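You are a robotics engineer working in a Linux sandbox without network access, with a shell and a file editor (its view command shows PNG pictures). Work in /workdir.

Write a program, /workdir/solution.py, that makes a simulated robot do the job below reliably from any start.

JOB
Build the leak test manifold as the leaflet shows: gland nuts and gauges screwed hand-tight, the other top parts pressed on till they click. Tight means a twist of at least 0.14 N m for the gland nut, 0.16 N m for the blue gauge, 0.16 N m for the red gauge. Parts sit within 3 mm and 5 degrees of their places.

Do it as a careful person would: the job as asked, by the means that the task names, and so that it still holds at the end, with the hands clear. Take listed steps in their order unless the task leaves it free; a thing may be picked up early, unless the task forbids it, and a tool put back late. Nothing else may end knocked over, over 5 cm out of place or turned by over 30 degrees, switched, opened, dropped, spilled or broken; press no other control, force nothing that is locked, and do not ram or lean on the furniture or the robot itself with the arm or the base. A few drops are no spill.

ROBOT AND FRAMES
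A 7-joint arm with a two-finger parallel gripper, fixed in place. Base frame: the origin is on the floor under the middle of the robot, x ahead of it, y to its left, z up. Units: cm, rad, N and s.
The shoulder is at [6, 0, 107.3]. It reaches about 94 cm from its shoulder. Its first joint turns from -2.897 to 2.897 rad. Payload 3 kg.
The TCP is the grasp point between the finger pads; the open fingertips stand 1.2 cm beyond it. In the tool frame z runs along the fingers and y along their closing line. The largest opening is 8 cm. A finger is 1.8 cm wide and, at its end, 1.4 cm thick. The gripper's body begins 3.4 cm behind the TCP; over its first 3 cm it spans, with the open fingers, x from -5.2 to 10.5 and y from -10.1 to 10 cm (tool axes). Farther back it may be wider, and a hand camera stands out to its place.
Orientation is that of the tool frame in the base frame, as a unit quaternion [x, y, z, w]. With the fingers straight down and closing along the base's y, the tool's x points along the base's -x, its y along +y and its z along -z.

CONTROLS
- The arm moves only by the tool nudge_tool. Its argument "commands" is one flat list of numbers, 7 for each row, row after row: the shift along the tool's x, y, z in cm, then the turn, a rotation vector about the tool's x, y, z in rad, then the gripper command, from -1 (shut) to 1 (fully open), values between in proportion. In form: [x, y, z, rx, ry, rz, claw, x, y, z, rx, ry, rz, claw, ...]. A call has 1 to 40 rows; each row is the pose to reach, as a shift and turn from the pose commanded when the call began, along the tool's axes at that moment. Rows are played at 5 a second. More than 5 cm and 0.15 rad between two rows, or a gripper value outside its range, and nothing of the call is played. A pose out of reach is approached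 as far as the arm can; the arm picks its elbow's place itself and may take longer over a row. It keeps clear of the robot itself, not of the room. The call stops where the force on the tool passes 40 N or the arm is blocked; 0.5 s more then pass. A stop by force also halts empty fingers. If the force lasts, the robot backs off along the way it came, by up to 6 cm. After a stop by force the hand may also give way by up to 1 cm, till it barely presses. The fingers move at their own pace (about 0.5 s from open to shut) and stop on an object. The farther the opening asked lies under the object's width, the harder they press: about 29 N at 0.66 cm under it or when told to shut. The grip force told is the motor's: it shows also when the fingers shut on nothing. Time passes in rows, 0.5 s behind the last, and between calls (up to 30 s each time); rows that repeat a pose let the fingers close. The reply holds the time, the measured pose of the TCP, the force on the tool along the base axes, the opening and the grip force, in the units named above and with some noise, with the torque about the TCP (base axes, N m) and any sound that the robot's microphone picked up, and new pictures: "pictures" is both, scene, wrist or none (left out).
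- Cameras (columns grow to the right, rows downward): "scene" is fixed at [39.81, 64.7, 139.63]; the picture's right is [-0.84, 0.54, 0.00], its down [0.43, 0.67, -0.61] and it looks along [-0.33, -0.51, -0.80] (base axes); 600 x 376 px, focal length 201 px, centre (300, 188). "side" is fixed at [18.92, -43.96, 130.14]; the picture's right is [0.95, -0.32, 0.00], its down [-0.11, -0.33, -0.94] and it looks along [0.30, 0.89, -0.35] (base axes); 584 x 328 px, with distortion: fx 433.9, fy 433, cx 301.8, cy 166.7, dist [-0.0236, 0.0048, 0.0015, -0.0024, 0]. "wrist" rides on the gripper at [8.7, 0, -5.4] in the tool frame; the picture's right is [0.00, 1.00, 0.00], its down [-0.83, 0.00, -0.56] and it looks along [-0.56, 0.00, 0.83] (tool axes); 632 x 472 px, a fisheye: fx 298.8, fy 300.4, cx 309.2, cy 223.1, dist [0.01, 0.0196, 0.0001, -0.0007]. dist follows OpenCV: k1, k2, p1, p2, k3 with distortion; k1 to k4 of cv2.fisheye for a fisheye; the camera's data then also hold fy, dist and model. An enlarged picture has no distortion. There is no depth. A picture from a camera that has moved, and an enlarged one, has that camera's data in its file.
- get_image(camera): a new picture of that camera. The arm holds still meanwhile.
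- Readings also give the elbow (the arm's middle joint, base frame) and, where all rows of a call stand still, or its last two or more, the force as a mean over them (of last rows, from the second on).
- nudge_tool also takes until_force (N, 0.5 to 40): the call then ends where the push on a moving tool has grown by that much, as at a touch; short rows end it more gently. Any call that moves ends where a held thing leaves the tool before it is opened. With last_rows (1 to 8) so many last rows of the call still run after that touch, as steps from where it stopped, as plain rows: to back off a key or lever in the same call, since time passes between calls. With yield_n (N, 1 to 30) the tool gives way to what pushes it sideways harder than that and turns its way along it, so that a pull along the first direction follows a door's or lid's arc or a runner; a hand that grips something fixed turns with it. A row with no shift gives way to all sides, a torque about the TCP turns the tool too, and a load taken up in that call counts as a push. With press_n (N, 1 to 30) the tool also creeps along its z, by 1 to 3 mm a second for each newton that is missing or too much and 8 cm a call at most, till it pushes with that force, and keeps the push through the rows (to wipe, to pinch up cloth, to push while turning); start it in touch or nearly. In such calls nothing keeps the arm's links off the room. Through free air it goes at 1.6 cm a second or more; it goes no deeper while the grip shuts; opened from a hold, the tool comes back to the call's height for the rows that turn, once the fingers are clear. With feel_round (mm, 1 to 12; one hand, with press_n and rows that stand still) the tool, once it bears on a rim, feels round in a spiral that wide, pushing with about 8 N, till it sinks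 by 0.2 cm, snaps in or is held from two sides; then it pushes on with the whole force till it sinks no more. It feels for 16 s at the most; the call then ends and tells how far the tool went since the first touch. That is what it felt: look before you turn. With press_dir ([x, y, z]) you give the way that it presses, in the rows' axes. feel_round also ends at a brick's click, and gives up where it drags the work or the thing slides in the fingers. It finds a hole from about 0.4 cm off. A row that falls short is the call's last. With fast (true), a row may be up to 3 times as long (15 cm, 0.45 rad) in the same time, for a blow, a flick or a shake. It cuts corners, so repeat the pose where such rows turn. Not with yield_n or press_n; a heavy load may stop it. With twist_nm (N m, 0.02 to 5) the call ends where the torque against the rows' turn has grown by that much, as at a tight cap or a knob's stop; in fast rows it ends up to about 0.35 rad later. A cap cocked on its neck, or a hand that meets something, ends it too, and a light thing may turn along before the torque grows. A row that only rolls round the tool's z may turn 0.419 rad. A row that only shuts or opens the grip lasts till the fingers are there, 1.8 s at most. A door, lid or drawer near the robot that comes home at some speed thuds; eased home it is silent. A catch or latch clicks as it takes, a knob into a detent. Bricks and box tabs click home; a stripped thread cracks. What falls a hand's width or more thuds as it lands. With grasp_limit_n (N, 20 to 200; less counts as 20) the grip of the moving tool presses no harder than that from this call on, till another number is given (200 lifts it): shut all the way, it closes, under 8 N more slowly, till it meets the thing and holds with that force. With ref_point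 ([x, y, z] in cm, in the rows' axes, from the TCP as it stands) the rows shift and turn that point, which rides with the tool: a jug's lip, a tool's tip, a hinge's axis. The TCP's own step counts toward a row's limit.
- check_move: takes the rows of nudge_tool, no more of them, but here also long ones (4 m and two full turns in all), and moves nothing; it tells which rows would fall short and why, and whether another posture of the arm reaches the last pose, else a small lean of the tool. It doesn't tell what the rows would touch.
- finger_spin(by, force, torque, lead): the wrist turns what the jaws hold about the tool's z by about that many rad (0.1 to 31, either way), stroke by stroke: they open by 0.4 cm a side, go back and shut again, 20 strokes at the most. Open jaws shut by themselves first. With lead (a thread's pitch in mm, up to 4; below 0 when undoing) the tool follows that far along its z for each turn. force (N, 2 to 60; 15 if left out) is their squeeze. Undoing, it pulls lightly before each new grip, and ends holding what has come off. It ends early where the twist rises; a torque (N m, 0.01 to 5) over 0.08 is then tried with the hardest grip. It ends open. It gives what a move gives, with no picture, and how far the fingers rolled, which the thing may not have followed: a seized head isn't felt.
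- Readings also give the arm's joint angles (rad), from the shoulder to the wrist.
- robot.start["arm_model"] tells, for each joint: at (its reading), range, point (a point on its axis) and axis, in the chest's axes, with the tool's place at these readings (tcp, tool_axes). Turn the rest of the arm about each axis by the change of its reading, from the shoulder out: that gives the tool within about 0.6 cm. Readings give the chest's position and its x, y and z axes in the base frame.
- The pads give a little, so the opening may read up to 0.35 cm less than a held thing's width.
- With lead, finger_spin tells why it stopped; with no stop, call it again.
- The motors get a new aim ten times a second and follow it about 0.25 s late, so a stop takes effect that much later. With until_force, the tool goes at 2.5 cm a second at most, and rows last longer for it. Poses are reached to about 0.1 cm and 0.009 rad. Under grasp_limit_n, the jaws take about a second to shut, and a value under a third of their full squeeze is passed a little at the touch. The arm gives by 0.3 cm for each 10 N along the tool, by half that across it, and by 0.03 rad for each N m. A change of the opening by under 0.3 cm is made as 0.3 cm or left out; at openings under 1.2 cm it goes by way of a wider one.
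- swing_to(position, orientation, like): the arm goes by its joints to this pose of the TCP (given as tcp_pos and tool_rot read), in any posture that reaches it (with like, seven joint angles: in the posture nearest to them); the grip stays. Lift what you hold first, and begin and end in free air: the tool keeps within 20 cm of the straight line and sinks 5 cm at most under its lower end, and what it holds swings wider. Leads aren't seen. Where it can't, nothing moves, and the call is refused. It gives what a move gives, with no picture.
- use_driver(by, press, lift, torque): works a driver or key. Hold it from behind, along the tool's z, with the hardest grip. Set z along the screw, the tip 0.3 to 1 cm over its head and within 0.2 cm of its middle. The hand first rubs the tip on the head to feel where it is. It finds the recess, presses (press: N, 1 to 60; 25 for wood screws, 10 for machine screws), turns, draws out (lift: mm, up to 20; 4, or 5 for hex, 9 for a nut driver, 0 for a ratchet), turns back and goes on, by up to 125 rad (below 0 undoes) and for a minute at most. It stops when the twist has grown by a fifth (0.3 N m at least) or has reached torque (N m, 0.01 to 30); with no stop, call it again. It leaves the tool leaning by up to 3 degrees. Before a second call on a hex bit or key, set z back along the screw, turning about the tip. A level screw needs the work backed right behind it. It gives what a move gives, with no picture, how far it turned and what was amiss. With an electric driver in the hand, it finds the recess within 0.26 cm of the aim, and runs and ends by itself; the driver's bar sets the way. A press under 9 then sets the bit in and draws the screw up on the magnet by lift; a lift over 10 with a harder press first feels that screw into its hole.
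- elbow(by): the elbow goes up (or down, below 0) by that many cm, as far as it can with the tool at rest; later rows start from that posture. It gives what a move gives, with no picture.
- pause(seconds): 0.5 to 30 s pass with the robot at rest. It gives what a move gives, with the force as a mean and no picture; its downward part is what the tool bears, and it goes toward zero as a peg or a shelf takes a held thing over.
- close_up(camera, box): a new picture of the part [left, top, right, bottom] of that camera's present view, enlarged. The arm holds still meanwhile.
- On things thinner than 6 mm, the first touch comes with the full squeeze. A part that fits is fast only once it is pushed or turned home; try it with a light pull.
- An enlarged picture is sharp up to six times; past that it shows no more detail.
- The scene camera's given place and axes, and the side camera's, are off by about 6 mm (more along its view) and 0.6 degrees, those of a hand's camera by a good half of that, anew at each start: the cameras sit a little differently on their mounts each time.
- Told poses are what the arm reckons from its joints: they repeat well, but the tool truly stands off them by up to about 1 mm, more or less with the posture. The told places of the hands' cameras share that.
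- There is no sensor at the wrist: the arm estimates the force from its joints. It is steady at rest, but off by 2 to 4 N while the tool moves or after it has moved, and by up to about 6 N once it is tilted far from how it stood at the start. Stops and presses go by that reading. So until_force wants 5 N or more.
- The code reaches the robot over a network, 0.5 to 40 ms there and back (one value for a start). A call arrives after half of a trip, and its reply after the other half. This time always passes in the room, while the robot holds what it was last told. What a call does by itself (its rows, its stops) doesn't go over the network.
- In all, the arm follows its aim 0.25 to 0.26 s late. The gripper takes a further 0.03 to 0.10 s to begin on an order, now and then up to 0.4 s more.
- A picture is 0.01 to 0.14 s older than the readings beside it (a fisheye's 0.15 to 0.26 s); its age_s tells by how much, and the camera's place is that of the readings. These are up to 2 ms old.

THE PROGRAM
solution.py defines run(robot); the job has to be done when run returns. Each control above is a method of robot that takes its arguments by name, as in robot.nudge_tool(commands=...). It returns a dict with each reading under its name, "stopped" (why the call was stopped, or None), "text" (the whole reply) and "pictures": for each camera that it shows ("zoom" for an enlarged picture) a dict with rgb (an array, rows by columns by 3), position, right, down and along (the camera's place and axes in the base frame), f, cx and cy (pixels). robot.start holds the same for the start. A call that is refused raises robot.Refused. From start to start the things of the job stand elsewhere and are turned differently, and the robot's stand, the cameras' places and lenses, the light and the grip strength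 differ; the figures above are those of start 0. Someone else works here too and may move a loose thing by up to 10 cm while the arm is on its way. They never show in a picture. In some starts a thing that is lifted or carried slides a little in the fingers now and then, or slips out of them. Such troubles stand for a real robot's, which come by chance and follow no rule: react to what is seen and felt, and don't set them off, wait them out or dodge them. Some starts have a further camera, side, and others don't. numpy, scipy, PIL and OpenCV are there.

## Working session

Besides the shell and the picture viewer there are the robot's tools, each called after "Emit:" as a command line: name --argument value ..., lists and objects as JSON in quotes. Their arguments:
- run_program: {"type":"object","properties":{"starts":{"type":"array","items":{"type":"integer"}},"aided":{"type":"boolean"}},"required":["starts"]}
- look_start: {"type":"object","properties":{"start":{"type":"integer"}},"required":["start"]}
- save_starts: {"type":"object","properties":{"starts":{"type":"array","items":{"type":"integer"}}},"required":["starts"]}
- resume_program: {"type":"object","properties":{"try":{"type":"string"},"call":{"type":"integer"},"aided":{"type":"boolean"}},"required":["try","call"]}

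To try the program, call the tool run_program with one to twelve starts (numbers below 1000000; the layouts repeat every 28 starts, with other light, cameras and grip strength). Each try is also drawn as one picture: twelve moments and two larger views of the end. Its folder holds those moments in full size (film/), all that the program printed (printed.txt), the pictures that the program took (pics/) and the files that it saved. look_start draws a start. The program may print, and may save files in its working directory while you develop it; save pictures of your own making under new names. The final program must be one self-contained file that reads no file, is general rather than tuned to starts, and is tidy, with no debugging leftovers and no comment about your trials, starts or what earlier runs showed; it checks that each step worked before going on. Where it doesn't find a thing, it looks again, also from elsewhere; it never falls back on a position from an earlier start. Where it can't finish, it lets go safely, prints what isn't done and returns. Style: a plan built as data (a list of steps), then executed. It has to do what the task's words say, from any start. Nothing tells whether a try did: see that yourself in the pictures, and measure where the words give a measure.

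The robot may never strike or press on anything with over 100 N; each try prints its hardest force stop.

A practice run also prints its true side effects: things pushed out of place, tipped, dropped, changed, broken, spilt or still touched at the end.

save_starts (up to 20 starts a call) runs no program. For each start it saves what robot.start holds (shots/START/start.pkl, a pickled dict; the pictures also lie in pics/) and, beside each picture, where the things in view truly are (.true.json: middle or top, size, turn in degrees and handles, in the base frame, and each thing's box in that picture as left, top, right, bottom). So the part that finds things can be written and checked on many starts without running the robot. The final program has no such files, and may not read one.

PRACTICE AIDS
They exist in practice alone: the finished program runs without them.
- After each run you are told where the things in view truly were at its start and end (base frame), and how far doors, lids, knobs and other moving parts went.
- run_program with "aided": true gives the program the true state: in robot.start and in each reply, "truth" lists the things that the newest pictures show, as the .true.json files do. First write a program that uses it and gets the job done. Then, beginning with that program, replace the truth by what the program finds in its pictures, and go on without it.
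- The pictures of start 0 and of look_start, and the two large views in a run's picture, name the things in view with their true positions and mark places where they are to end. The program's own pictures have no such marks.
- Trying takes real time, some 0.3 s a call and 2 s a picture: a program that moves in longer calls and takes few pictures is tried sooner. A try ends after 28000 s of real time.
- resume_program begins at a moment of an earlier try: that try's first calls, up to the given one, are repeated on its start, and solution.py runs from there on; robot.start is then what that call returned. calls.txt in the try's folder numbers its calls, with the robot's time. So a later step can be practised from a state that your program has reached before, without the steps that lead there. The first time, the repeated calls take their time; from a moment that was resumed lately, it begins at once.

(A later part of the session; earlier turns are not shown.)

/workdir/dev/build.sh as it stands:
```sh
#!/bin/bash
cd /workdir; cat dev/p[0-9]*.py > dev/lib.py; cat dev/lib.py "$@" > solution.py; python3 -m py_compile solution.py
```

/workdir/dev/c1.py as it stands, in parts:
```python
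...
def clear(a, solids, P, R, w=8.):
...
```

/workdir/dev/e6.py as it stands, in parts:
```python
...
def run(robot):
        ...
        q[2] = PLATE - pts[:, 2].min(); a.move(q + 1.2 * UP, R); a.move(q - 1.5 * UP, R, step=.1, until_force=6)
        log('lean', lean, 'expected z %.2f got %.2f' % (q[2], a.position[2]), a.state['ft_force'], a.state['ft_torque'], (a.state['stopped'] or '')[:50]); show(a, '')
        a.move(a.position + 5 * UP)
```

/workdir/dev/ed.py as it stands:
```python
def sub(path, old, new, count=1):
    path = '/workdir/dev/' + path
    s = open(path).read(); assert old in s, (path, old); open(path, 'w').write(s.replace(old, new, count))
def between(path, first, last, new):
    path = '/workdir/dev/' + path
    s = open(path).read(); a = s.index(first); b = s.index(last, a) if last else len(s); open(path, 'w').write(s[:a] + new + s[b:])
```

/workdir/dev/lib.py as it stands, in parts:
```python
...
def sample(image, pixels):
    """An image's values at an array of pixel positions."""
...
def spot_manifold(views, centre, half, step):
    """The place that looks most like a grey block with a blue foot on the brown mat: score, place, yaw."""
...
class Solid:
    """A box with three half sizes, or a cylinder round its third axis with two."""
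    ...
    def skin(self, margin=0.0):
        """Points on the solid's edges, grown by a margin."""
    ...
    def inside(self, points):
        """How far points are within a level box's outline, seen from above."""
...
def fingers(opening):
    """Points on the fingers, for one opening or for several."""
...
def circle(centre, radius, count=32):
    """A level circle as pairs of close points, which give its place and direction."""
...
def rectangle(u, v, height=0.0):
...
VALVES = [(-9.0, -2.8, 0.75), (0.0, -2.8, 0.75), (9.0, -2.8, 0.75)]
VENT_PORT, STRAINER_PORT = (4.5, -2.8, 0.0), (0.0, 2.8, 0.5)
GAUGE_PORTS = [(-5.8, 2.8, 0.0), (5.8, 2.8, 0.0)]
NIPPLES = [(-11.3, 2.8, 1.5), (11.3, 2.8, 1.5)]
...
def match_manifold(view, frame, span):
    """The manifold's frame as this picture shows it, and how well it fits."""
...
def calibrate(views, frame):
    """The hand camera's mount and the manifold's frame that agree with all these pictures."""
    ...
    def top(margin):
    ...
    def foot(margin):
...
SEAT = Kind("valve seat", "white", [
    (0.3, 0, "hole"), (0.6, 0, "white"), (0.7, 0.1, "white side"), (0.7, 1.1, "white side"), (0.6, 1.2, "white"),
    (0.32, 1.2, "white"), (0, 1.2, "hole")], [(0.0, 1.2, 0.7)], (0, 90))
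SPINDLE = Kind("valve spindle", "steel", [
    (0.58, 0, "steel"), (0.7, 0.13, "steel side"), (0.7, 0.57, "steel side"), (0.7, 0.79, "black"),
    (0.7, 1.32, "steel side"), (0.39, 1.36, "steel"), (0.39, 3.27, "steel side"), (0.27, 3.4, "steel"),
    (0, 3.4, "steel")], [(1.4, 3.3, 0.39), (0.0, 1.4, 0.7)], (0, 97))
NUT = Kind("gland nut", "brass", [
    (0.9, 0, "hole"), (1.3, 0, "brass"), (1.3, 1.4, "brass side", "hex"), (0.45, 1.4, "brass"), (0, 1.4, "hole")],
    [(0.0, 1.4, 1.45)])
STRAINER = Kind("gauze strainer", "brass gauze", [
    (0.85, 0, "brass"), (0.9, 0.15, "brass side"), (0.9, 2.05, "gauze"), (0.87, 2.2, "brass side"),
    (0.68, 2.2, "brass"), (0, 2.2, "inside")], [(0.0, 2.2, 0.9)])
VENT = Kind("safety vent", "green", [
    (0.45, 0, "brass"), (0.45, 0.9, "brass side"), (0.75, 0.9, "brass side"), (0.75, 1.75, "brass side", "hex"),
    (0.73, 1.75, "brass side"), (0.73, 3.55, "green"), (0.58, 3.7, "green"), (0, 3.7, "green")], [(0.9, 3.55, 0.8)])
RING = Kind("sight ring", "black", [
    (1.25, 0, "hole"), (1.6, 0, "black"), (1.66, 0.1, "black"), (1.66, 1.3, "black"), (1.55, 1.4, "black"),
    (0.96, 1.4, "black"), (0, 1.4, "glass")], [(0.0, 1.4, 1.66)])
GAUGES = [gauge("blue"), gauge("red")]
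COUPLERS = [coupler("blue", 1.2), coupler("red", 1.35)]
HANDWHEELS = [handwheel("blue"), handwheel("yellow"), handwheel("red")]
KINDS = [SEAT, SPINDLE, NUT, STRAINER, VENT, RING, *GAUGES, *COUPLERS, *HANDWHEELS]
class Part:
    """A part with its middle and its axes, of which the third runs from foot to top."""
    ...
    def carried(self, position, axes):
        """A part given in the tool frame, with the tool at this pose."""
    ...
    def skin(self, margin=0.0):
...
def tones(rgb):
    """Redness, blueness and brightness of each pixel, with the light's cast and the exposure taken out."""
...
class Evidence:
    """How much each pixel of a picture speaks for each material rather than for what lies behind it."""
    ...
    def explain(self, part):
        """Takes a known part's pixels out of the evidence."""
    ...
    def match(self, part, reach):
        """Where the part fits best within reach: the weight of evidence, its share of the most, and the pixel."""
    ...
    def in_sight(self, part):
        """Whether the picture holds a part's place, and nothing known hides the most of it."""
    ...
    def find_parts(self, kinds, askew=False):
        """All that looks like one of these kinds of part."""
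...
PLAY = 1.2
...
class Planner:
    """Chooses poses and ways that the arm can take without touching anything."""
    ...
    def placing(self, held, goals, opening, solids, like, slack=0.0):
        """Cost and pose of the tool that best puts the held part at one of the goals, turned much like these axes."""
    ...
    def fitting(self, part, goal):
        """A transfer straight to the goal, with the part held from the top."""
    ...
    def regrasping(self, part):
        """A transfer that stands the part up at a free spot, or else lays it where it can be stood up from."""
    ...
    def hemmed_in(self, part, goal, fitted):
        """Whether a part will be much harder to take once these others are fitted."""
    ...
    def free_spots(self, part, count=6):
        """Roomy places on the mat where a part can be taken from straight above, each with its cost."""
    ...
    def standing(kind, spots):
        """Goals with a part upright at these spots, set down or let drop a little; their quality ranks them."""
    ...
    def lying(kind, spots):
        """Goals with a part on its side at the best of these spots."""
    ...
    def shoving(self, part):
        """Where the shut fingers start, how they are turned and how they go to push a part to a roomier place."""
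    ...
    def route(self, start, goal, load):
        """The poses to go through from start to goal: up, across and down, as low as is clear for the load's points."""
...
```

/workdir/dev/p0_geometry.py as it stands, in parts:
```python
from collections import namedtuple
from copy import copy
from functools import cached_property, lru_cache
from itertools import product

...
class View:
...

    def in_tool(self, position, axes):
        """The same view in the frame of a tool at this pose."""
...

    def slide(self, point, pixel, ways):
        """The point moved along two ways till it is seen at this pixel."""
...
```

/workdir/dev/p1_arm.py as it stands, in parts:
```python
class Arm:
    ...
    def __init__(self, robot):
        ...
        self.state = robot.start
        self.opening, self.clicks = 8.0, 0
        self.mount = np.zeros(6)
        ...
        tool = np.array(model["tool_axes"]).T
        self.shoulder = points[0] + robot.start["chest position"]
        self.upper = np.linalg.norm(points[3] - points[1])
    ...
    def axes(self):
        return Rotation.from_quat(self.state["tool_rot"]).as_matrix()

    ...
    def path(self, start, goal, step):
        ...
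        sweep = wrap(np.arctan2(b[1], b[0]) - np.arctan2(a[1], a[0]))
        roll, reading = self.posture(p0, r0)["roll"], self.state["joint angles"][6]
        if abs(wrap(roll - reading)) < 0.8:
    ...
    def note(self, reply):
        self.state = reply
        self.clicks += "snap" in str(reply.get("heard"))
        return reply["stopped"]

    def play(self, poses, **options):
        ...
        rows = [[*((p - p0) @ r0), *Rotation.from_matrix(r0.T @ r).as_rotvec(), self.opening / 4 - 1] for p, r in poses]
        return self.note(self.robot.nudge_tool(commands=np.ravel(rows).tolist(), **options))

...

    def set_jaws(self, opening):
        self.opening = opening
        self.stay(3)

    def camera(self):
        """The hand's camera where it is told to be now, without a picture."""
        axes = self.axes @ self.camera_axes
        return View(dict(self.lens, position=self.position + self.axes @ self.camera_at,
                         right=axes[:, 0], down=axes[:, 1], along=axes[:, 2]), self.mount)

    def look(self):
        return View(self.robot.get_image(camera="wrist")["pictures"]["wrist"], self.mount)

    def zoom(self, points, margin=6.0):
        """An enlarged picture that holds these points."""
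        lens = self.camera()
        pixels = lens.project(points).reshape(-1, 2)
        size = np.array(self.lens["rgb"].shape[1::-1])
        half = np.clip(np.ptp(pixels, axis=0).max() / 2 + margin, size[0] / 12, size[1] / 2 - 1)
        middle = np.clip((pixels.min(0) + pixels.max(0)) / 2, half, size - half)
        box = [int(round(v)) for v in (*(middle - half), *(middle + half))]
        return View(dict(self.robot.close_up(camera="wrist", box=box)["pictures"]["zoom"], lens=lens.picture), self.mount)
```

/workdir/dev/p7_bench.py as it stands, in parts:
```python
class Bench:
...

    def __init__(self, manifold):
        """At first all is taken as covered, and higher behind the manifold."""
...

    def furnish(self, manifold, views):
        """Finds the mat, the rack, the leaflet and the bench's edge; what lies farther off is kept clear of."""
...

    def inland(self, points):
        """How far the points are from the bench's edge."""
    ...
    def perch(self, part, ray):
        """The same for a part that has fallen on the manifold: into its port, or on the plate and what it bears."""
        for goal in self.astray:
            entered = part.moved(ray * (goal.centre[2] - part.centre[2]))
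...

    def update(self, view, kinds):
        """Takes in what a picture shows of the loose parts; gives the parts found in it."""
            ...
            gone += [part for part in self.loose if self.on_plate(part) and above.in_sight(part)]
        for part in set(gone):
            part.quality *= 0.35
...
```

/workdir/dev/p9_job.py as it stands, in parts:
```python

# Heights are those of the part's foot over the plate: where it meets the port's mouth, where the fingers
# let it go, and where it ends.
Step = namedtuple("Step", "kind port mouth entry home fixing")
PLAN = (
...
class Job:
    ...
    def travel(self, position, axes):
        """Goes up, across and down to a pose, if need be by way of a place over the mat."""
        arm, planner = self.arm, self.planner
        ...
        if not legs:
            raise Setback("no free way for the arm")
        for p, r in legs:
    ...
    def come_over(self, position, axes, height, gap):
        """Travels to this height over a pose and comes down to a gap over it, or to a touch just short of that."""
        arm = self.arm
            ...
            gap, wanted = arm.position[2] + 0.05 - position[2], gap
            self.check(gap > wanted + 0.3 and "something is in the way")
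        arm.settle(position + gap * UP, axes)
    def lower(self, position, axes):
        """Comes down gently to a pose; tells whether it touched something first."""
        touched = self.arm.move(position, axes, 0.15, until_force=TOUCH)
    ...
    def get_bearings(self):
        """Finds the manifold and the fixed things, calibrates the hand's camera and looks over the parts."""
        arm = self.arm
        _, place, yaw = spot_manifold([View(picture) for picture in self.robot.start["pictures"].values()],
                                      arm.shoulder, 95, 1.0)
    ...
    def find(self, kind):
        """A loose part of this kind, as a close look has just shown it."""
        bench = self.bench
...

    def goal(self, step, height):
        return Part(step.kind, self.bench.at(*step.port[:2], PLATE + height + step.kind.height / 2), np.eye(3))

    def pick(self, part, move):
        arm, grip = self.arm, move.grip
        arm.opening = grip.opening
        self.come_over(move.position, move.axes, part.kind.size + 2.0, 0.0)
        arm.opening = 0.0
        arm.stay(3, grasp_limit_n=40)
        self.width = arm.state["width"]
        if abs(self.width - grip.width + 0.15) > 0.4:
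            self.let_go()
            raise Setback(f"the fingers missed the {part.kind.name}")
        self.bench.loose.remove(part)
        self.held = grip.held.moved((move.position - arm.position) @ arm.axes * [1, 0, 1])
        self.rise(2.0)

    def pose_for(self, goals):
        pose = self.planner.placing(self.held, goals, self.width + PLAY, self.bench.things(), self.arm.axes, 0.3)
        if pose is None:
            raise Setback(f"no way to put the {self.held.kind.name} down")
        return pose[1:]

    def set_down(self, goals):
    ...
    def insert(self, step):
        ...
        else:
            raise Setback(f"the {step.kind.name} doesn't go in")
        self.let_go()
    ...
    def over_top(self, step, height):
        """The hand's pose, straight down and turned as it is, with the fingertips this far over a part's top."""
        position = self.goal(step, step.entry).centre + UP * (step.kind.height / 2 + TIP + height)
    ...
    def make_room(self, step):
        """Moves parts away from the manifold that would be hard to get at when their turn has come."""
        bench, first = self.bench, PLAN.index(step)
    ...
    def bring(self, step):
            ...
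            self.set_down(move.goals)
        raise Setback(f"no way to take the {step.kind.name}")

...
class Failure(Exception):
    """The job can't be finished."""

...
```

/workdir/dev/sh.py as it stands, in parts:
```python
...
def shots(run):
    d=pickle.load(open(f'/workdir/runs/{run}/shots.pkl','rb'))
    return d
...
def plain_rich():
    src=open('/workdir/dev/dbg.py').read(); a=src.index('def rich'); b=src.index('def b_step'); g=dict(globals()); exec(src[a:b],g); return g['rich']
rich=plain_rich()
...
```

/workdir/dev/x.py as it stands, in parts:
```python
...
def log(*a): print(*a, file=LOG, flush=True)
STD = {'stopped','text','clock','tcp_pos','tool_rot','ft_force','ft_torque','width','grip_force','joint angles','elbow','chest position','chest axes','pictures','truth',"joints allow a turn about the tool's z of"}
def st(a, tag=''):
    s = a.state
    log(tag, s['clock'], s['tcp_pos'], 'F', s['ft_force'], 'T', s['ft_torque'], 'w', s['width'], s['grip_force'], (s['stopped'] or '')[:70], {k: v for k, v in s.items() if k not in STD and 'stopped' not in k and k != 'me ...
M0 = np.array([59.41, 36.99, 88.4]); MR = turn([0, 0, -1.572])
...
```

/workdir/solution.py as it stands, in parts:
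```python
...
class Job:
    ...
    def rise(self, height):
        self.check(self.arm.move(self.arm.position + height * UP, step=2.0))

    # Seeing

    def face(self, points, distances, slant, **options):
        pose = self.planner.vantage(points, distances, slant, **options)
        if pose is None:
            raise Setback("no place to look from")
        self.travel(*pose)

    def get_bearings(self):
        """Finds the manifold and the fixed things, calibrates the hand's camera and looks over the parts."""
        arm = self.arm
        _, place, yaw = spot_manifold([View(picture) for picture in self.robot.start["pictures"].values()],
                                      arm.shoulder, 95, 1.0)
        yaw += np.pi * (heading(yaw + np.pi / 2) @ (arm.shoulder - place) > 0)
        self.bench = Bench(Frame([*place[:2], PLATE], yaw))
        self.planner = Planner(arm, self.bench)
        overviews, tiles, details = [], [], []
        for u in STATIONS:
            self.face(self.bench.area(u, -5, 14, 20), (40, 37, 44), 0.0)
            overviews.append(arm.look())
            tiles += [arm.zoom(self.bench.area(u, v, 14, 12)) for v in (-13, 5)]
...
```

View /workdir/start0/pics/000_scene.png

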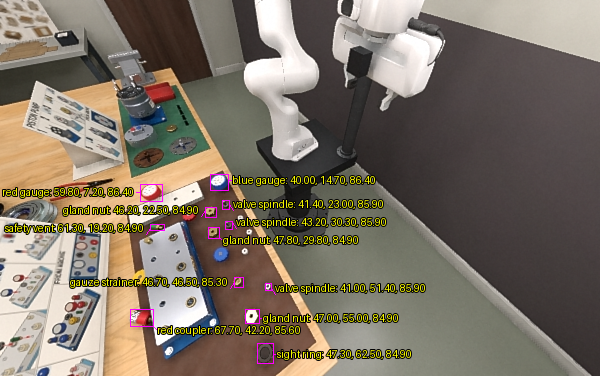

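```bash
cd /workdir/dev && mkdir -p old5 && cp p[0-9]*.py dbg.py old5/ && cat > /tmp/e.py <<'EOF'
import sys; sys.path.insert(0,'/workdir/dev')
from ed import *
between('p0_geometry.py', '    def in_tool(self, position, axes):', '    def slide(', '')
sub('p0_geometry.py', 'from collections import namedtuple\n', 'import re\nfrom collections import namedtuple\n')
sub('p1_arm.py', 'self.opening, self.clicks = 8.0, 0', 'self.opening, self.clicked = 8.0, False')
sub('p1_arm.py', '''        self.state = reply
        self.clicks += "snap" in str(reply.get("heard"))
''', '''        self.state, heard = reply, str(reply.get("heard"))
        self.clicked = (self.clicked or "snap" in heard) and "pop" not in heard
''')
sub('p1_arm.py', '''    def set_jaws(self, opening):
        self.opening = opening
        self.stay(3)
''', '''    def set_jaws(self, opening):
        """Gives the opening that the fingers have reached."""
        self.opening = opening
        self.stay(3)
        return self.state["width"]

    def lift_elbow(self):
        return self.note(self.robot.elbow(by=10))

    def spin(self, angle, pitch, torque):
        """Turns what is between the fingers along a thread; gives how far they have turned, and why they stopped."""
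        turned, stopped = 0.0, None
        for _ in range(6):
            if not stopped and turned < abs(angle) - 0.5:
                by = np.sign(angle) * (abs(angle) - turned)
                stopped = self.note(self.robot.finger_spin(by=by, lead=np.sign(angle) * pitch, torque=torque))
                self.opening, turned = self.state["width"], turned + abs(self.state["fingers rolled"])
        return turned, stopped
''')
sub('p1_arm.py', '''        return View(dict(self.robot.close_up(camera="wrist", box=box)["pictures"]["zoom"], lens=lens.picture), self.mount)''',
'''        picture = self.robot.close_up(camera="wrist", box=box)["pictures"]["zoom"]
        return View(dict(picture, lens=lens.picture), self.mount)''')
between('p7_bench.py', '    def __init__(self, manifold):', '    def furnish(', '''    def __init__(self, steps):
        """The steps are those still to be done; lost tells where a part of a kind has last got away."""
        self.steps, self.loose, self.fitted, self.lost = list(steps), [], [], {}

    def assume(self, manifold):
        """Till it has been looked over, all the bench is taken as covered, and higher behind the manifold."""
        self.manifold = manifold
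        self.ground = [Solid(self.at(0, 0, BENCH - 50), manifold.axes, (200, 200, 50))]
        self.fixed = [self.box(0, 0, (200, 200), BENCH + 10), self.box(0, 44, (200, 28), BENCH + 27)]

''')
sub('p7_bench.py', '''    def inland(self, points):''', '''    def goal(self, step, height):
        """A step's part at its port, with its foot at this height over the plate."""
        return Part(step.kind, self.at(*step.port[:2], PLATE + height + step.kind.height / 2), np.eye(3))

    def fit(self, step):
        self.steps.remove(step)
        self.fitted.append(self.goal(step, step.home))

    def forget(self, part):
        self.loose = [other for other in self.loose if other is not part]

    def lacking(self, kind, strays=True):
        """How many parts of a kind are still needed and not known to lie somewhere, if need be on the manifold."""
        known = [part for part in self.loose if part.quality > 0.25 and (strays or not self.on_plate(part))]
        return sum(step.kind is kind for step in self.steps) - sum(part.kind is kind for part in known)

    def astray(self):
        """For each kind of part that may have fallen on the manifold, the next one as it would enter its port."""
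        steps = {step.kind: step for step in self.steps[::-1]
                 if step.kind in self.lost and self.lacking(step.kind, strays=False) > 0}
        return [self.goal(step, step.entry) for step in steps.values()]

    def inland(self, points):''')
sub('p7_bench.py', 'for goal in self.astray:', 'for goal in self.astray():')
between('p7_bench.py', '    def update(self, view, kinds):', '        for part in set(gone):', '''    def update(self, view):
        """Takes in what a picture shows of the loose parts; gives the parts found in it."""
        beside, astray = Evidence(view, MAT, self.round_parts, self.rest), [goal.kind for goal in self.astray()]
        found = beside.find_parts([kind for kind in KINDS if any(step.kind is kind for step in self.steps)])
        gone = [part for part in self.loose if not self.on_plate(part) and beside.in_sight(part)]
        if astray:
            above = Evidence(view, PLATE, self.round_strays, self.perch)
            for part in found:
                if part.quality > 0.3 and self.foot.inside(part.centre) < 0:
                    above.explain(part)
            strays = [part for part in above.find_parts(astray, True) if self.on_plate(part) and part.quality > 0.3]
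            found += sorted(strays, key=lambda part: -part.quality)[:len(astray)]
            gone += [part for part in self.loose if self.on_plate(part) and above.in_sight(part)]
''')
sub('p7_bench.py', 'for part in set(gone):', 'for part in gone:')
EOF
python3 /tmp/e.py
cat > p90_hand.py <<'EOF'


TOUCH = 7.0


class Setback(Exception):
    """Something has gone another way than planned."""


class Failure(Exception):
    """The job can't be finished."""


class Hand:
    """Moves the arm about the bench and handles the loose parts."""

    def __init__(self, arm, bench):
        self.arm, self.bench, self.planner = arm, bench, Planner(arm, bench)
        self.held, self.width, self.misses = None, 0.0, 0

    def check(self, stopped=None):
        """Makes sure that a move has ended as planned, and that what was held still is."""
        if self.held is not None and self.arm.state["width"] < 0.3:
            kind, self.held = self.held.kind, None
            self.bench.lost[kind] = self.arm.position
            raise Setback(f"the {kind.name} has slipped out")
        if stopped:
            raise Setback(stopped)

    def travel(self, position, axes):
        """Goes up, across and down to a pose, if need be by way of a place over the mat."""
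        arm, planner = self.arm, self.planner
        load = fingers(arm.opening) if self.held is None else np.vstack([fingers(self.width), self.held.skin()])
        here, goal = (arm.position, arm.axes), (position, axes)
        legs = planner.route(here, goal, load)
        for hub in [] if legs else planner.hubs():
            first, second = planner.route(here, hub, load), planner.route(hub, goal, load)
            if first and second:
                legs = first + second
                break
        if not legs:
            raise Setback("no free way for the arm")
        for p, r in legs:
            if np.linalg.norm(p - arm.position) > 0.3 or turn_size(r, arm.axes) > 0.02:
                self.check(arm.move(p, r))
        if arm.state["elbow"][2] < arm.posture(position, axes)["elbow"][2] - 4.0:
            self.check(arm.lift_elbow())

    def come_over(self, position, axes, height, gap):
        """Travels to this height over a pose and comes down to a gap over it, or to a touch just short of that."""
        arm = self.arm
        self.travel(position + height * UP, axes)
        if arm.move(position + gap * UP, axes, 0.5, until_force=TOUCH + 3):
            gap, wanted = arm.position[2] + 0.05 - position[2], gap
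            self.check(gap > wanted + 0.3 and "something is in the way")
        arm.settle(position + gap * UP, axes)
        self.check()

    def lower(self, position, axes):
        """Comes down gently to a pose; tells whether it touched something first."""
        touched = self.arm.move(position, axes, 0.15, until_force=TOUCH)
        self.check()
        return bool(touched)

    def rise(self, height):
        """Goes straight up, as far as the arm reaches."""
        self.arm.play([(self.arm.position + rise * UP, self.arm.axes)
                       for rise in np.linspace(0, height, int(abs(height) / 2) + 2)[1:]])
        self.check()

    def let_go(self):
        self.held = None
        self.arm.set_jaws(min(self.arm.state["width"] + PLAY, 8.0))

    def pick(self, part, move):
        arm, grip = self.arm, move.grip
        self.misses += 1
        arm.opening = grip.opening
        self.come_over(move.position, move.axes, part.kind.size + 2.0, 0.0)
        self.width = arm.set_jaws(0.0)
        if abs(self.width - grip.width + 0.15) > 0.4:
            arm.set_jaws(grip.opening)
            raise Setback(f"the fingers have missed the {part.kind.name}")
        self.bench.forget(part)
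        self.held, self.misses = grip.held.moved((move.position - arm.position) @ arm.axes * [1, 0, 1]), 0
        self.rise(2.0)

    def pose_for(self, goals):
        pose = self.planner.placing(self.held, goals, self.width + PLAY, self.bench.things(), self.arm.axes, 0.3)
        if pose is None:
            raise Setback(f"no way to put the {self.held.kind.name} down")
        return pose[1:]

    def set_down(self, goals):
        position, axes = self.pose_for(goals)
        self.come_over(position, axes, 2.0, 0.6)
        self.lower(position - 0.35 * UP, axes)
        part = self.held.carried(self.arm.position, self.arm.axes)
        self.bench.loose.append(Part(part.kind, part.centre, part.axes, 0.5))
        self.let_go()
        self.rise(part.kind.size + 2.0)

    def put_aside(self, choice):
        """Sets what is held down at a free spot, other than the best few that choice passes over."""
        part = self.held.carried(self.arm.position, self.arm.axes)
        spots = self.planner.free_spots(part)
        if not spots:
            raise Setback("no free spot on the mat")
        spots = spots[choice % len(spots):]
        self.set_down(self.planner.standing(part.kind, spots) + self.planner.lying(part.kind, spots))

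    def shove(self, part):
        """Pushes a part to a roomier place with the shut fingers."""
        arm, push = self.arm, self.planner.shoving(part)
        if push is None:
            raise Setback(f"no way to get at the {part.kind.name}")
        start, axes, shift = push
        arm.opening = 0.0
        self.come_over(start, axes, part.kind.size + 2.0, 0.0)
        arm.move(start + shift, axes, 0.3, until_force=TOUCH + 5)
        self.bench.forget(part)
        self.bench.loose.append(part.moved(arm.position - start))
        arm.move(arm.position - 0.3 * unit(shift))
        self.rise(part.kind.size + 2.0)

    def shift(self, part):
        """Brings a part to where it is easier to take: in the fingers, or by a push if they can't get hold of it."""
        move = self.misses < 3 and self.planner.regrasping(part)
        if move:
            self.pick(part, move)
            self.set_down(move.goals)
        else:
            self.misses = 0
            self.shove(part)
EOF
cat > p91_eye.py <<'EOF'


STATIONS = (0.0, 22.0, -22.0)
# Where to search, as (u, v, half the width, slant): the mat from above, then closely and aslant, then round it.
SEARCHES = ([(u, v, 13.0, 0.0) for u in STATIONS for v in (-13, 5)]
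            + [(u, v, 8.0, 0.3) for v in (-18, -7, 8) for u in (-26, -13, 0, 13, 26)]
            + [(u, v, 13.0, 0.3) for u in (42, -42) for v in (-13, 5)])


class Eye:
    """Takes the hand's camera to where it sees things."""

    def __init__(self, hand):
        self.hand, self.arm, self.bench = hand, hand.arm, hand.bench
        self.used = []

    def zoom(self, points, distances, slant, **options):
        """An enlarged picture of these points, if there is a place to take it from."""
        pose = self.hand.planner.vantage(points, distances, slant, **options)
        if pose is None:
            return None
        self.hand.travel(*pose)
        return self.arm.zoom(points, 10)

    def overview(self, u):
        pose = self.hand.planner.vantage(self.bench.area(u, -5, 14, 20), (40, 37, 44), 0.0)
        if pose is not None:
            self.hand.travel(*pose)
        return self.arm.look()

    def find_manifold(self):
        """Goes over the manifold and gives a picture of it; where it isn't there, looks about from farther round."""
        arm, views = self.arm, [View(picture) for picture in self.arm.robot.start["pictures"].values()]
        position, axes = arm.position, arm.axes
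        for sweep in (0.7, -0.7, 1.4, -1.4, 0.0):
            _, place, yaw = spot_manifold(views, arm.shoulder, 95, 1.0)
            yaw += np.pi * (heading(yaw + np.pi / 2) @ (arm.shoulder - place) > 0)
            self.bench.assume(Frame([*place[:2], PLATE], yaw))
            view = self.overview(0.0)
            fit, frame = max((match_manifold(view, self.bench.manifold.moved([0, 0, flip]), 4.0) for flip in (0, np.pi)),
                             key=lambda match: match[0])
            if fit > 0.25:
                self.bench.assume(Frame([*frame.place[:2], PLATE], frame.yaw))
                return view
            arm.move(arm.shoulder + turn(sweep * UP) @ (position - arm.shoulder), turn(sweep * UP) @ axes)
            views = [other for other in views if other.picture.get("model") == "fisheye"] + [view, arm.look()]
        raise Failure("no manifold is to be seen")

    def get_bearings(self):
        """Finds the manifold and the fixed things, calibrates the hand's camera and looks over the parts."""
        arm, bench, overviews, tiles = self.arm, self.bench, [], []
        for u in STATIONS:
            overviews.append(self.overview(u) if overviews else self.find_manifold())
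            tiles += [arm.zoom(bench.area(u, v, 14, 12)) for v in (-13, 5)]
        yaws = bench.manifold.yaw + np.linspace(-0.5, 0.5, 5)
        details = [self.zoom(bench.manifold.at(rectangle(14, 6)), (24, 28), 0.2, yaws=yaws + k * np.pi / 2)
                   for k in range(4)]
        arm.mount, frame = calibrate([view for view in details if view] + overviews[:1], bench.manifold)
        for view in overviews + tiles:
            view.set_mount(arm.mount)
        bench.furnish(frame, overviews)
        for view in tiles:
            bench.update(view)

    def scan(self, centre, half=13.0, slant=0.0):
        area = centre + rectangle(half, half) @ self.bench.manifold.axes.T
        view = self.zoom(area, (10 + 2 * half) * np.array([1.0, 0.9, 1.2, 1.5]), slant)
        if view:
            self.bench.update(view)

    def inspect(self, guess):
        """Looks closely at a part, from ever new places, till two looks agree; gives the part if it is there."""
        for _ in range(3):
            view = self.zoom(guess.centre + rectangle(4.5, 4.5), (17, 21, 26, 33, 41), 0.4, but=guess, shun=self.used)
            found = [part for part in self.bench.update(view) if part.kind is guess.kind] if view else []
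            self.bench.forget(guess)
            if not any(part.quality > 0.2 for part in found):
                return None
            self.used.append(view.origin)
            guess, before = min(found, key=lambda part: np.linalg.norm(part.centre - guess.centre)
                                + 9 * (part.quality <= 0.2)), guess
            if np.linalg.norm(guess.centre - before.centre) < 2.5 and guess.axes[:, 2] @ before.axes[:, 2] > 0.85:
                break
        return guess

    def search(self):
        """Looks about, one look a turn: first at the parts that may have been mistaken, then everywhere."""
        bench = self.bench
        for part in sorted(bench.loose, key=lambda part: part.quality):
            if part in bench.loose and (bench.lacking(part.kind) < 0 or part.quality < 0.35):
                yield self.inspect(part)
        for u, v, half, slant in SEARCHES:
            yield self.scan(bench.at(u, v), half, slant)

    def find(self, kind):
        """A loose part of this kind, as a close look has just shown it."""
        blanks = []
        for _ in chain([None], self.search()):
            while True:
                guesses = [part for part in self.bench.loose if part.kind is kind
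                           and sum(np.linalg.norm(part.centre - blank) < 3.0 for blank in blanks) < 3]
                if not guesses:
                    break
                guess = max(guesses, key=lambda part: min(part.quality, 0.35) - 0.02 * part.tilt)
                part = self.inspect(guess)
                if part:
                    return part
                blanks.append(guess.centre)
                self.scan(np.r_[guess.centre[:2], MAT])
        raise Failure(f"no {kind.name} is to be seen")

    def seek_lost(self):
        """Looks for the parts that have got away: round where they fell, then all over the manifold."""
        bench = self.bench
        for kind, place in bench.lost.items():
            looks = [(np.r_[place[:2], MAT], half) for half in (13.0, 7.0)]
            for centre, half in looks + [(bench.at(u, 0, PLATE), 6.5) for u in (0, -9, 9)]:
                if bench.lacking(kind) > 0:
                    self.scan(centre, half, 0.15)

    def warmth(self, port):
        """How much warmer in colour than the plate that is which lies within a bore."""
        frame = self.bench.manifold
        view = self.zoom(frame.at(port) + rectangle(3.5, 3.5), (17, 20, 24, 30), 0.0)
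        if view is None:
            raise Setback("no place to look into the bore from")
        redness, blueness, _ = np.moveaxis(tones(view.shade - 12), -1, 0)
        within, plate = (np.concatenate([frame.at(circle([*port[:2], height], radius)[:, 0]) for radius in radii])
                         for height, radii in ((-0.6, (0.42, 0.47, 0.52)), (0.0, (1.6, 1.9, 2.2))))
        return np.subtract(*(np.median(sample(redness - blueness, view.project(ring))) for ring in (within, plate)))
EOF
rm p9_job.py
cat > p92_job.py <<'EOF'


# Heights are those of the part's foot over the plate: where it meets the port's mouth, where the fingers
# let it go, and where it ends.
Step = namedtuple("Step", "kind port mouth entry home fixing")
PLAN = (
    [Step(SEAT, port, 0.75, 0.35, -1.8, "drop") for port in VALVES]
    + [Step(SPINDLE, port, 0.75, -0.6, -0.6, "stand") for port in VALVES]
    + [Step(NUT, port, 2.8, 0.5, 0.0, "screw") for port in VALVES]
    + [Step(STRAINER, STRAINER_PORT, 0.5, -0.4, -1.8, "drop"),
       Step(VENT, VENT_PORT, 0.0, -0.8, -0.9, "click"),
       Step(RING, STRAINER_PORT, 0.5, 0.1, 0.0, "click")]
    + [Step(kind, port, 0.0, -0.5, -0.9, "screw") for kind, port in zip(GAUGES, GAUGE_PORTS)]
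    + [Step(kind, port, 1.5, 0.1, 0.0, "click") for kind, port in zip(COUPLERS, NIPPLES)]
    + [Step(kind, port, 2.8, 1.5, 1.4, "click") for kind, port in zip(HANDWHEELS, VALVES)])
ATTEMPTS = 10
# The threads: pitch (mm), least length (rad), the twist to ask for and the least that will do (N m).
PITCH, THREAD, TWIST, TIGHT = 1.5, 15.0, 0.25, 0.19
# How much warmer than the plate a bore looks at least with this part in it.
WARMTH = {SEAT: 0.03, STRAINER: 0.3}


class Job:
    """Carries out the steps of a plan."""

    def __init__(self, robot, plan):
        self.arm, self.bench = Arm(robot), Bench(plan)
        self.hand = Hand(self.arm, self.bench)
        self.eye, self.planner = Eye(self.hand), self.hand.planner
        self.setbacks = (Setback, robot.Refused)

    def make_room(self):
        """Moves parts away from the manifold that would be hard to get at when their turn has come."""
        bench = self.bench
        for kind, last in {step.kind: k for k, step in enumerate(bench.steps) if k}.items():
            goal = bench.goal(bench.steps[last], bench.steps[last].entry)
            fitted = [bench.goal(step, step.home) for step in bench.steps[:last]]
            for guess in [part for part in bench.loose if part.kind is kind and part.quality > 0.3]:
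                if bench.block.gap(guess.centre) < 9.0 and self.planner.hemmed_in(guess, goal, fitted):
                    part = self.eye.inspect(guess)
                    if part:
                        self.hand.shift(part)

    def take(self, step):
        """Takes a step's part from the top. One that can't be taken so is shifted first, as is any on the manifold."""
        bench, hand = self.bench, self.hand
        for _ in range(8):
            strays = [part for part in bench.loose if bench.on_plate(part)]
            part = self.eye.inspect(strays[0]) if strays else self.eye.find(step.kind)
            if part is None:
                raise Setback(f"the {strays[0].kind.name} isn't where it was")
            direct = not strays and not bench.on_plate(part) and hand.misses < 3
            move = direct and self.planner.fitting(part, bench.goal(step, step.entry))
            if move:
                return hand.pick(part, move)
            hand.shift(part)
        raise Setback(f"no way to take the {step.kind.name}")

    def insert(self, step):
        """Brings the held part into its port, by feel where it meets the rim, and lets it go there."""
        arm, hand, above = self.arm, self.hand, step.mouth - step.entry
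        drops, held = step.fixing == "drop", hand.held
        position, axes = hand.pose_for([self.bench.goal(step, step.entry)])
        hand.come_over(position, axes, above + 1.5, above + 0.4)
        arm.clicked = False
        beyond, slack = (0.0, 0.14) if drops else (0.6, np.clip(above / 2, 0.22, 0.6))
        for push in (8, 8, 12, 16, 0):
            touched = arm.clicked or hand.lower(np.r_[arm.position[:2], position[2] - beyond], axes)
            if not touched and not drops:
                raise Setback(f"the {step.kind.name} meets nothing in its port")
            if arm.clicked or arm.position[2] < position[2] + slack:
                hand.let_go()
                if not drops or arm.set_jaws(0.0) < 0.3:
                    return
                hand.held = held
            if push:
                arm.stay(3, press_n=push, feel_round=3.5)
                hand.check()
        raise Setback(f"the {step.kind.name} doesn't go in")

    def over_top(self, step, height):
        """The hand's pose, straight down and turned as it is, with the fingertips this far over a part's top."""
        position = self.bench.goal(step, step.entry).centre + UP * (step.kind.height / 2 + TIP + height)
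        return position, hand_down(np.arctan2(*-self.arm.axes[1::-1, 0]))

    def drop(self, step):
        """Whether the part is seen in its bore."""
        return self.eye.warmth(step.port) > WARMTH[step.kind]

    def stand(self, step):
        """Whether the part's stem is felt to stand in its port."""
        goal = self.bench.goal(step, step.entry)
        move = self.planner.fitting(goal, goal)
        if move is None:
            return False
        self.arm.opening = move.grip.opening
        self.hand.come_over(move.position, move.axes, 1.0, 0.0)
        width = self.arm.set_jaws(0.0)
        self.arm.set_jaws(move.grip.opening)
        return abs(width - move.grip.width + 0.1) < 0.25

    def screw(self, step):
        """Screws the part down; tells whether it has run its thread's length and is tight. If not, it is undone."""
        self.arm.settle(*self.over_top(step, -0.8))
        turned, stopped = self.arm.spin(2 * THREAD, PITCH, TWIST)
        slipped = re.search(r"([\d.]+) N m", stopped or "")
        if stopped and turned > THREAD and (float(slipped[1]) > TIGHT if slipped else "torque" in stopped):
            return True
        self.arm.spin(-turned - 3.0, PITCH, 2 * TWIST)
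        self.hand.let_go()
        return False

    def click(self, step):
        """Presses on the part's top with the shut fingers; tells whether it has clicked."""
        arm, (position, axes) = self.arm, self.over_top(step, 0.6)
        if not arm.clicked:
            self.hand.rise(position[2] - arm.position[2])
            arm.set_jaws(0.0)
            arm.settle(position, axes)
            self.hand.lower(position - 1.2 * UP, axes)
        for push in (18, 26, 30, 30):
            if not arm.clicked:
                arm.stay(8, press_n=push)
        return arm.clicked

    def attempt(self, step):
        bench, fix = self.bench, getattr(self, step.fixing)
        lost = step.kind in bench.lost and bench.lacking(step.kind) > 0
        if not (lost and step.fixing in ("drop", "stand") and fix(step)):
            self.take(step)
            self.insert(step)
            bench.lost[step.kind] = self.arm.position
            if not fix(step):
                raise Setback(f"the {step.kind.name} isn't in place")
        bench.fit(step)
        if bench.lacking(step.kind) <= 0 or not lost:
            del bench.lost[step.kind]

    def recover(self, count):
        """Gets back to empty fingers in free air, and to knowing where the parts are."""
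        self.hand.rise(4.0)
        if self.hand.held is not None:
            self.hand.put_aside(count)
        self.eye.seek_lost()

    def persist(self, action):
        """Tries an action till it goes through."""
        for count in range(ATTEMPTS):
            try:
                if count:
                    self.recover(count - 1)
                return action()
            except self.setbacks as setback:
                print(f"Setback: {setback}")
        raise Failure("there were too many setbacks")

    def carry_out(self, step):
        self.eye.used.clear()
        if step.kind in (SPINDLE, VENT) and not any(part.kind is step.kind for part in self.bench.fitted):
            with suppress(Failure):
                self.persist(self.make_room)
        self.persist(lambda: self.attempt(step))
        self.hand.rise(step.kind.size + 2.0)

    def finish(self):
        """Lets go of what is held, on the mat or else on what is below, and takes the hand clear."""
        arm, hand = self.arm, self.hand
        with suppress(*self.setbacks):
            if hand.held is not None:
                hand.put_aside(0)
        if hand.held is not None:
            arm.move(np.r_[arm.position[:2], MAT], step=0.5, until_force=TOUCH)
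            hand.let_go()
        hand.rise(10.0)


def run(robot):
    job = Job(robot, PLAN)
    try:
        job.persist(job.eye.get_bearings)
        for step in PLAN:
            job.carry_out(step)
    except Failure as failure:
        print(f"Not done, as {failure}: " + ", ".join(step.kind.name for step in job.bench.steps))
    else:
        print("The manifold is built.")
    job.finish()
EOF
python3 - <<'EOF'
import sys; sys.path.insert(0,'/workdir/dev')
from ed import *
sub('p0_geometry.py','from copy import copy\n','from contextlib import suppress\nfrom copy import copy\n')
sub('p0_geometry.py','from itertools import product','from itertools import chain, product')
EOF
ls p[0-9]*.py; grep -n "grasp_limit" *.py | head
```

```text
p0_geometry.py
p1_arm.py
p2_find.py
p3_room.py
p4_fit.py
p5_parts.py
p6_see.py
p7_bench.py
p8_plan.py
p90_hand.py
p91_eye.py
p92_job.py
lib.py:1487:        arm.stay(3, grasp_limit_n=40)
x.py:21:    a.opening = w; over(a, xy, R); exact(a, np.array([*xy, z]), R); jaws(a, 0, grasp_limit_n=f); st(a, 'grip')
```

```bash
cd /workdir/dev && cat > /tmp/e.py <<'EOF'
import sys; sys.path.insert(0,'/workdir/dev')
from ed import *
sub('p1_arm.py', '''        self.opening = opening
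        self.stay(3)
''', '''        self.opening = opening
        self.stay(3, grasp_limit_n=40)
''')
sub('p1_arm.py', 'by = np.sign(angle) * (abs(angle) - turned)', 'by = np.sign(angle) * min(abs(angle) - turned, 25.0)')
between('p90_hand.py', '        self.arm.play([(self.arm.position + rise', '        self.check()\n\n    def let_go', '''        self.arm.move(self.arm.position + height * UP, step=2.0)
''')
between('p91_eye.py', '    def zoom(self, points', '    def find_manifold', '''    def face(self, points, distances, slant, **options):
        """Takes the camera to where it sees these points; tells whether it has got there."""
        pose = self.hand.planner.vantage(points, distances, slant, **options)
        if pose is not None:
            with suppress(Setback):
                self.hand.travel(*pose)
                return True
        return False

    def zoom(self, points, distances, slant, **options):
        """An enlarged picture of these points, if there is a place to take it from."""
        return self.arm.zoom(points) if self.face(points, distances, slant, **options) else None

    def overview(self, u):
        self.face(self.bench.area(u, -5, 14, 20), (40, 37, 44), 0.0)
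        return self.arm.look()

''')
sub('p91_eye.py', 'for sweep in (0.7, -0.7, 1.4, -1.4, 0.0):', 'for sweep in (0.5, -0.5, 0.0):')
sub('p91_eye.py', 'position, axes = arm.position, arm.axes\n', 'position, axes = np.r_[arm.position[:2], BENCH + 36], arm.axes\n')
between('p91_eye.py', '            found = [part for part in self.bench.update(view) if part.kind', '            if np.linalg.norm(guess.centre - before', '''            found = [part for part in (self.bench.update(view) if view else [])
                     if part.kind is guess.kind and part.quality > 0.2]
            self.bench.forget(guess)
            if not found:
                return None
            self.used.append(view.origin)
            before, guess = guess, min(found, key=lambda part: np.linalg.norm(part.centre - guess.centre))
''')
sub('p1_arm.py', 'def zoom(self, points, margin=6.0):', 'def zoom(self, points):')
sub('p1_arm.py', '.max() / 2 + margin,', '.max() / 2 + 7,')
EOF
python3 /tmp/e.py
cat > dbg.py <<'EOF'


import pickle, time, traceback, os
RESUME = None
LOG = open('log.txt', 'w'); T0 = time.time(); SHOTS = []; TRUTH = [None]; CALLS = [0]; CKPT = {}
np.set_printoptions(precision=2, suppress=True, linewidth=220)
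def log(*a): print(*a, file=LOG, flush=True)
STD = {'stopped','text','clock','tcp_pos','tool_rot','ft_force','ft_torque','width','grip_force','joint angles','elbow','chest position','chest axes','pictures','truth',"joints allow a turn about the tool's z of",'mean force','stops so far'}
class Spy:
    def __init__(self, robot): self.r = robot; self.start = robot.start; self.Refused = robot.Refused
    def __getattr__(self, name):
        def call(**k):
            try: s = getattr(self.r, name)(**k)
            except self.Refused as e: log('REFUSED', name, e); raise
            CALLS[0] += 1
            if s.get('truth') is not None: TRUTH[0] = s['truth']
            if 'tcp_pos' in s and name != 'get_image':
                o = {x: v for x, v in k.items() if x not in ('commands', 'grasp_limit_n')}
                ex = {x[:14]: v for x, v in s.items() if x not in STD and 'stopped' not in x}
                if o or s['stopped'] or ex or 'grasp_limit_n' in k and k['commands'][-1] < -.99: log('     #%d' % CALLS[0], name[:5], *('%s=%s' % (x[:7], np.round(v, 2)) for x, v in o.items()), s['tcp_pos'], 'F', s['ft_force'], 'w', s['width'], (s['stopped'] or '').replace('stopped in row', 'row').replace('the force on the tool changed by as much as was asked', 'TOUCH').split('; the commanded')[0][:110], ex or '')
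            return s
        return call
def nearest(kind, centre):
    c = [t for t in TRUTH[0] or [] if t['name'] == kind.name]
    return min(c, key=lambda t: np.linalg.norm(t['centre'] - centre), default=None)
def hook(cls, name, before=None, after=None):
    f = getattr(cls, name)
    def g(self, *a, **k):
        if before: before(self, *a, **k)
        r = f(self, *a, **k)
        if after: after(self, r, *a, **k)
        return r
    setattr(cls, name, g)
def where(j, p): return '%s z%.2f tilt %d q%.2f' % (j.bench.manifold.local(p.centre)[:2].round(1), p.centre[2], np.degrees(p.tilt), p.quality)
def err(p):
    t = nearest(p.kind, p.centre)
    return t and 'err %s tilt %s' % (p.centre - t['centre'], t['tilt']) or ''
def a_inspect(j, r, guess, *a, **k): log('  inspect', guess.kind.name, r and where(j, r), 'moved %.1f' % np.linalg.norm(r.centre - guess.centre) if r else 'at ' + where(j, guess), 'was tilt %d' % np.degrees(guess.tilt) if r and abs(r.tilt - guess.tilt) > .4 else '', r and err(r))
def b_pick(j, part, m): log('  pick pitch %d lean %d cost %.1f w %.2f' % (np.degrees(m.grip.pitch), np.degrees(angle_between(m.axes[:, 2], -UP)), m.cost, m.grip.width), 'held', m.grip.held.centre, 'rough' * (m.grip.met is not m.grip.held))
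def a_zoom(arm, v, *a, **k):
    SHOTS.append(dict(mount=arm.mount, truth=TRUTH[0], tcp=(arm.position, arm.axes), call=CALLS[0], step=STEP[0], by=[f.name for f in traceback.extract_stack()[-11:-2] if f.name != 'g'], bench=state_of(JOB[0].bench) if STEP[0] >= 0 else None))
    ok, b = cv2.imencode('.jpg', v.rgb, [cv2.IMWRITE_JPEG_QUALITY, 98, cv2.IMWRITE_JPEG_SAMPLING_FACTOR, cv2.IMWRITE_JPEG_SAMPLING_FACTOR_444]); SHOTS[-1]['pic'] = dict(v.picture, rgb=b, lens=dict(v.picture['lens'], rgb=np.zeros((1, 1, 3), np.uint8)))
JOB = [None]; STEP = [-1]
def plain(o):
    if isinstance(o, Kind): return ('Kind', o.name)
    if isinstance(o, Step): return ('Step', PLAN.index(o))
    if isinstance(o, (Part, Solid, Frame)): return (type(o).__name__, {k: plain(v) for k, v in o.__dict__.items() if k != 'solids'})
    if isinstance(o, dict): return {plain(k): v for k, v in o.items()}
    return [plain(x) for x in o] if isinstance(o, list) else o
def rich(o):
    if isinstance(o, tuple) and isinstance(o[0], str):
        if o[0] == 'Kind': return next(k for k in KINDS if k.name == o[1])
        if o[0] == 'Step': return PLAN[o[1]]
        x = object.__new__(globals()[o[0]]); x.__dict__.update({k: rich(v) for k, v in o[1].items()}); return x
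    if isinstance(o, dict): return {rich(k): v for k, v in o.items()}
    return [rich(x) for x in o] if isinstance(o, list) else o
def state_of(b): return pickle.dumps({k: plain(v) for k, v in b.__dict__.items()})
def b_step(j, s):
    STEP[0] = PLAN.index(s)
    log('== %d %s call %d clock %s real %d' % (STEP[0], s.kind.name, CALLS[0], j.arm.state['clock'], time.time() - T0))
    CKPT[STEP[0]] = pickle.dumps(dict(call=CALLS[0], mount=j.arm.mount, opening=j.arm.opening, state={k: v for k, v in j.arm.state.items() if k != 'pictures'}, bench=pickle.loads(state_of(j.bench))))
hook(Job, '__init__', after=lambda j, r, *a: JOB.__setitem__(0, j))
hook(Eye, 'inspect', after=a_inspect); hook(Hand, 'pick', b_pick); hook(Arm, 'zoom', after=a_zoom)
hook(Eye, 'get_bearings', after=lambda j, r: log('bearings', j.arm.mount.round(3), j.bench.manifold.place, round(j.bench.manifold.yaw, 3), len(j.bench.loose), [(p.kind.name, where(j, p)) for p in j.bench.loose if p.quality < .3], 'lacking', [(k.name, j.bench.lacking(k)) for k in KINDS if j.bench.lacking(k)], 'shoulder', j.bench.manifold.local(j.arm.shoulder)))
hook(Job, 'carry_out', b_step)
hook(Setback, '__init__', lambda e, *a: log('  !!', *a)); hook(Failure, '__init__', lambda e, *a: log('  !!!!', *a))
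hook(Eye, 'warmth', after=lambda j, r, *a: log('  warmth %.3f' % r))
hook(Eye, 'face', after=lambda j, r, *a, **k: r or log('  no vantage'))
hook(Eye, 'scan', after=lambda j, r, c, *a, **k: log('  scan', j.bench.manifold.local(c)[:2].round(1), *a, [(k.name, j.bench.lacking(k)) for k in KINDS if j.bench.lacking(k)], [(p.kind.name, where(j, p), err(p)) for p in j.bench.loose if j.bench.on_plate(p)]))
for c, ns in ((Job, ('insert', 'screw', 'click', 'stand', 'recover', 'make_room')), (Hand, ('set_down', 'shove', 'put_aside'))):
    for n in ns: hook(c, n, lambda j, *a, n=n, **k: log('  ' + n))
_match = match_manifold
def match_manifold(view, frame, span):
    r = _match(view, frame, span)
    if span == 4.0: log('match %.2f' % r[0], (r[1].place - frame.place).round(1))
    return r
_run = run
def run(robot):
    spy = Spy(robot); start = robot.start
    try:
        if RESUME is None: _run(spy)
        else:
            d = pickle.load(open('/workdir/runs/%s/shots.pkl' % RESUME[0], 'rb')); c = pickle.loads(d['ckpt'][RESUME[1]])
            spy.start = start = d['start']; j = Job(spy, PLAN); CALLS[0] = c['call']
            j.arm.mount, j.arm.opening, j.arm.state = c['mount'], c['opening'], c['state']
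            j.bench.__dict__.update({k: rich(v) for k, v in c['bench'].items()})
            for step in PLAN[RESUME[1]:RESUME[2]]: j.carry_out(step)
            j.finish()
    except Exception: log(traceback.format_exc()); raise
    finally:
        log('end real %d' % (time.time() - T0)); b = JOB[0].bench
        pickle.dump(dict(shots=SHOTS, manifold=(b.manifold.place, b.manifold.yaw), ckpt=CKPT, start=dict(start)), open('shots.pkl', 'wb'))
EOF
cat >> sh.py <<'EOF'
def bench_at(s):
    b=object.__new__(Bench); b.__dict__.update({k:rich(v) for k,v in pickle.loads(s['bench']).items()}); return b
EOF
sed -i "s/b=src.index('def b_step')/b=src.index('def state_of')/" sh.py
./build.sh dev/dbg.py && python3 -m pyflakes ../solution.py 2>/dev/null | head; echo ok
```

```text
ok
```

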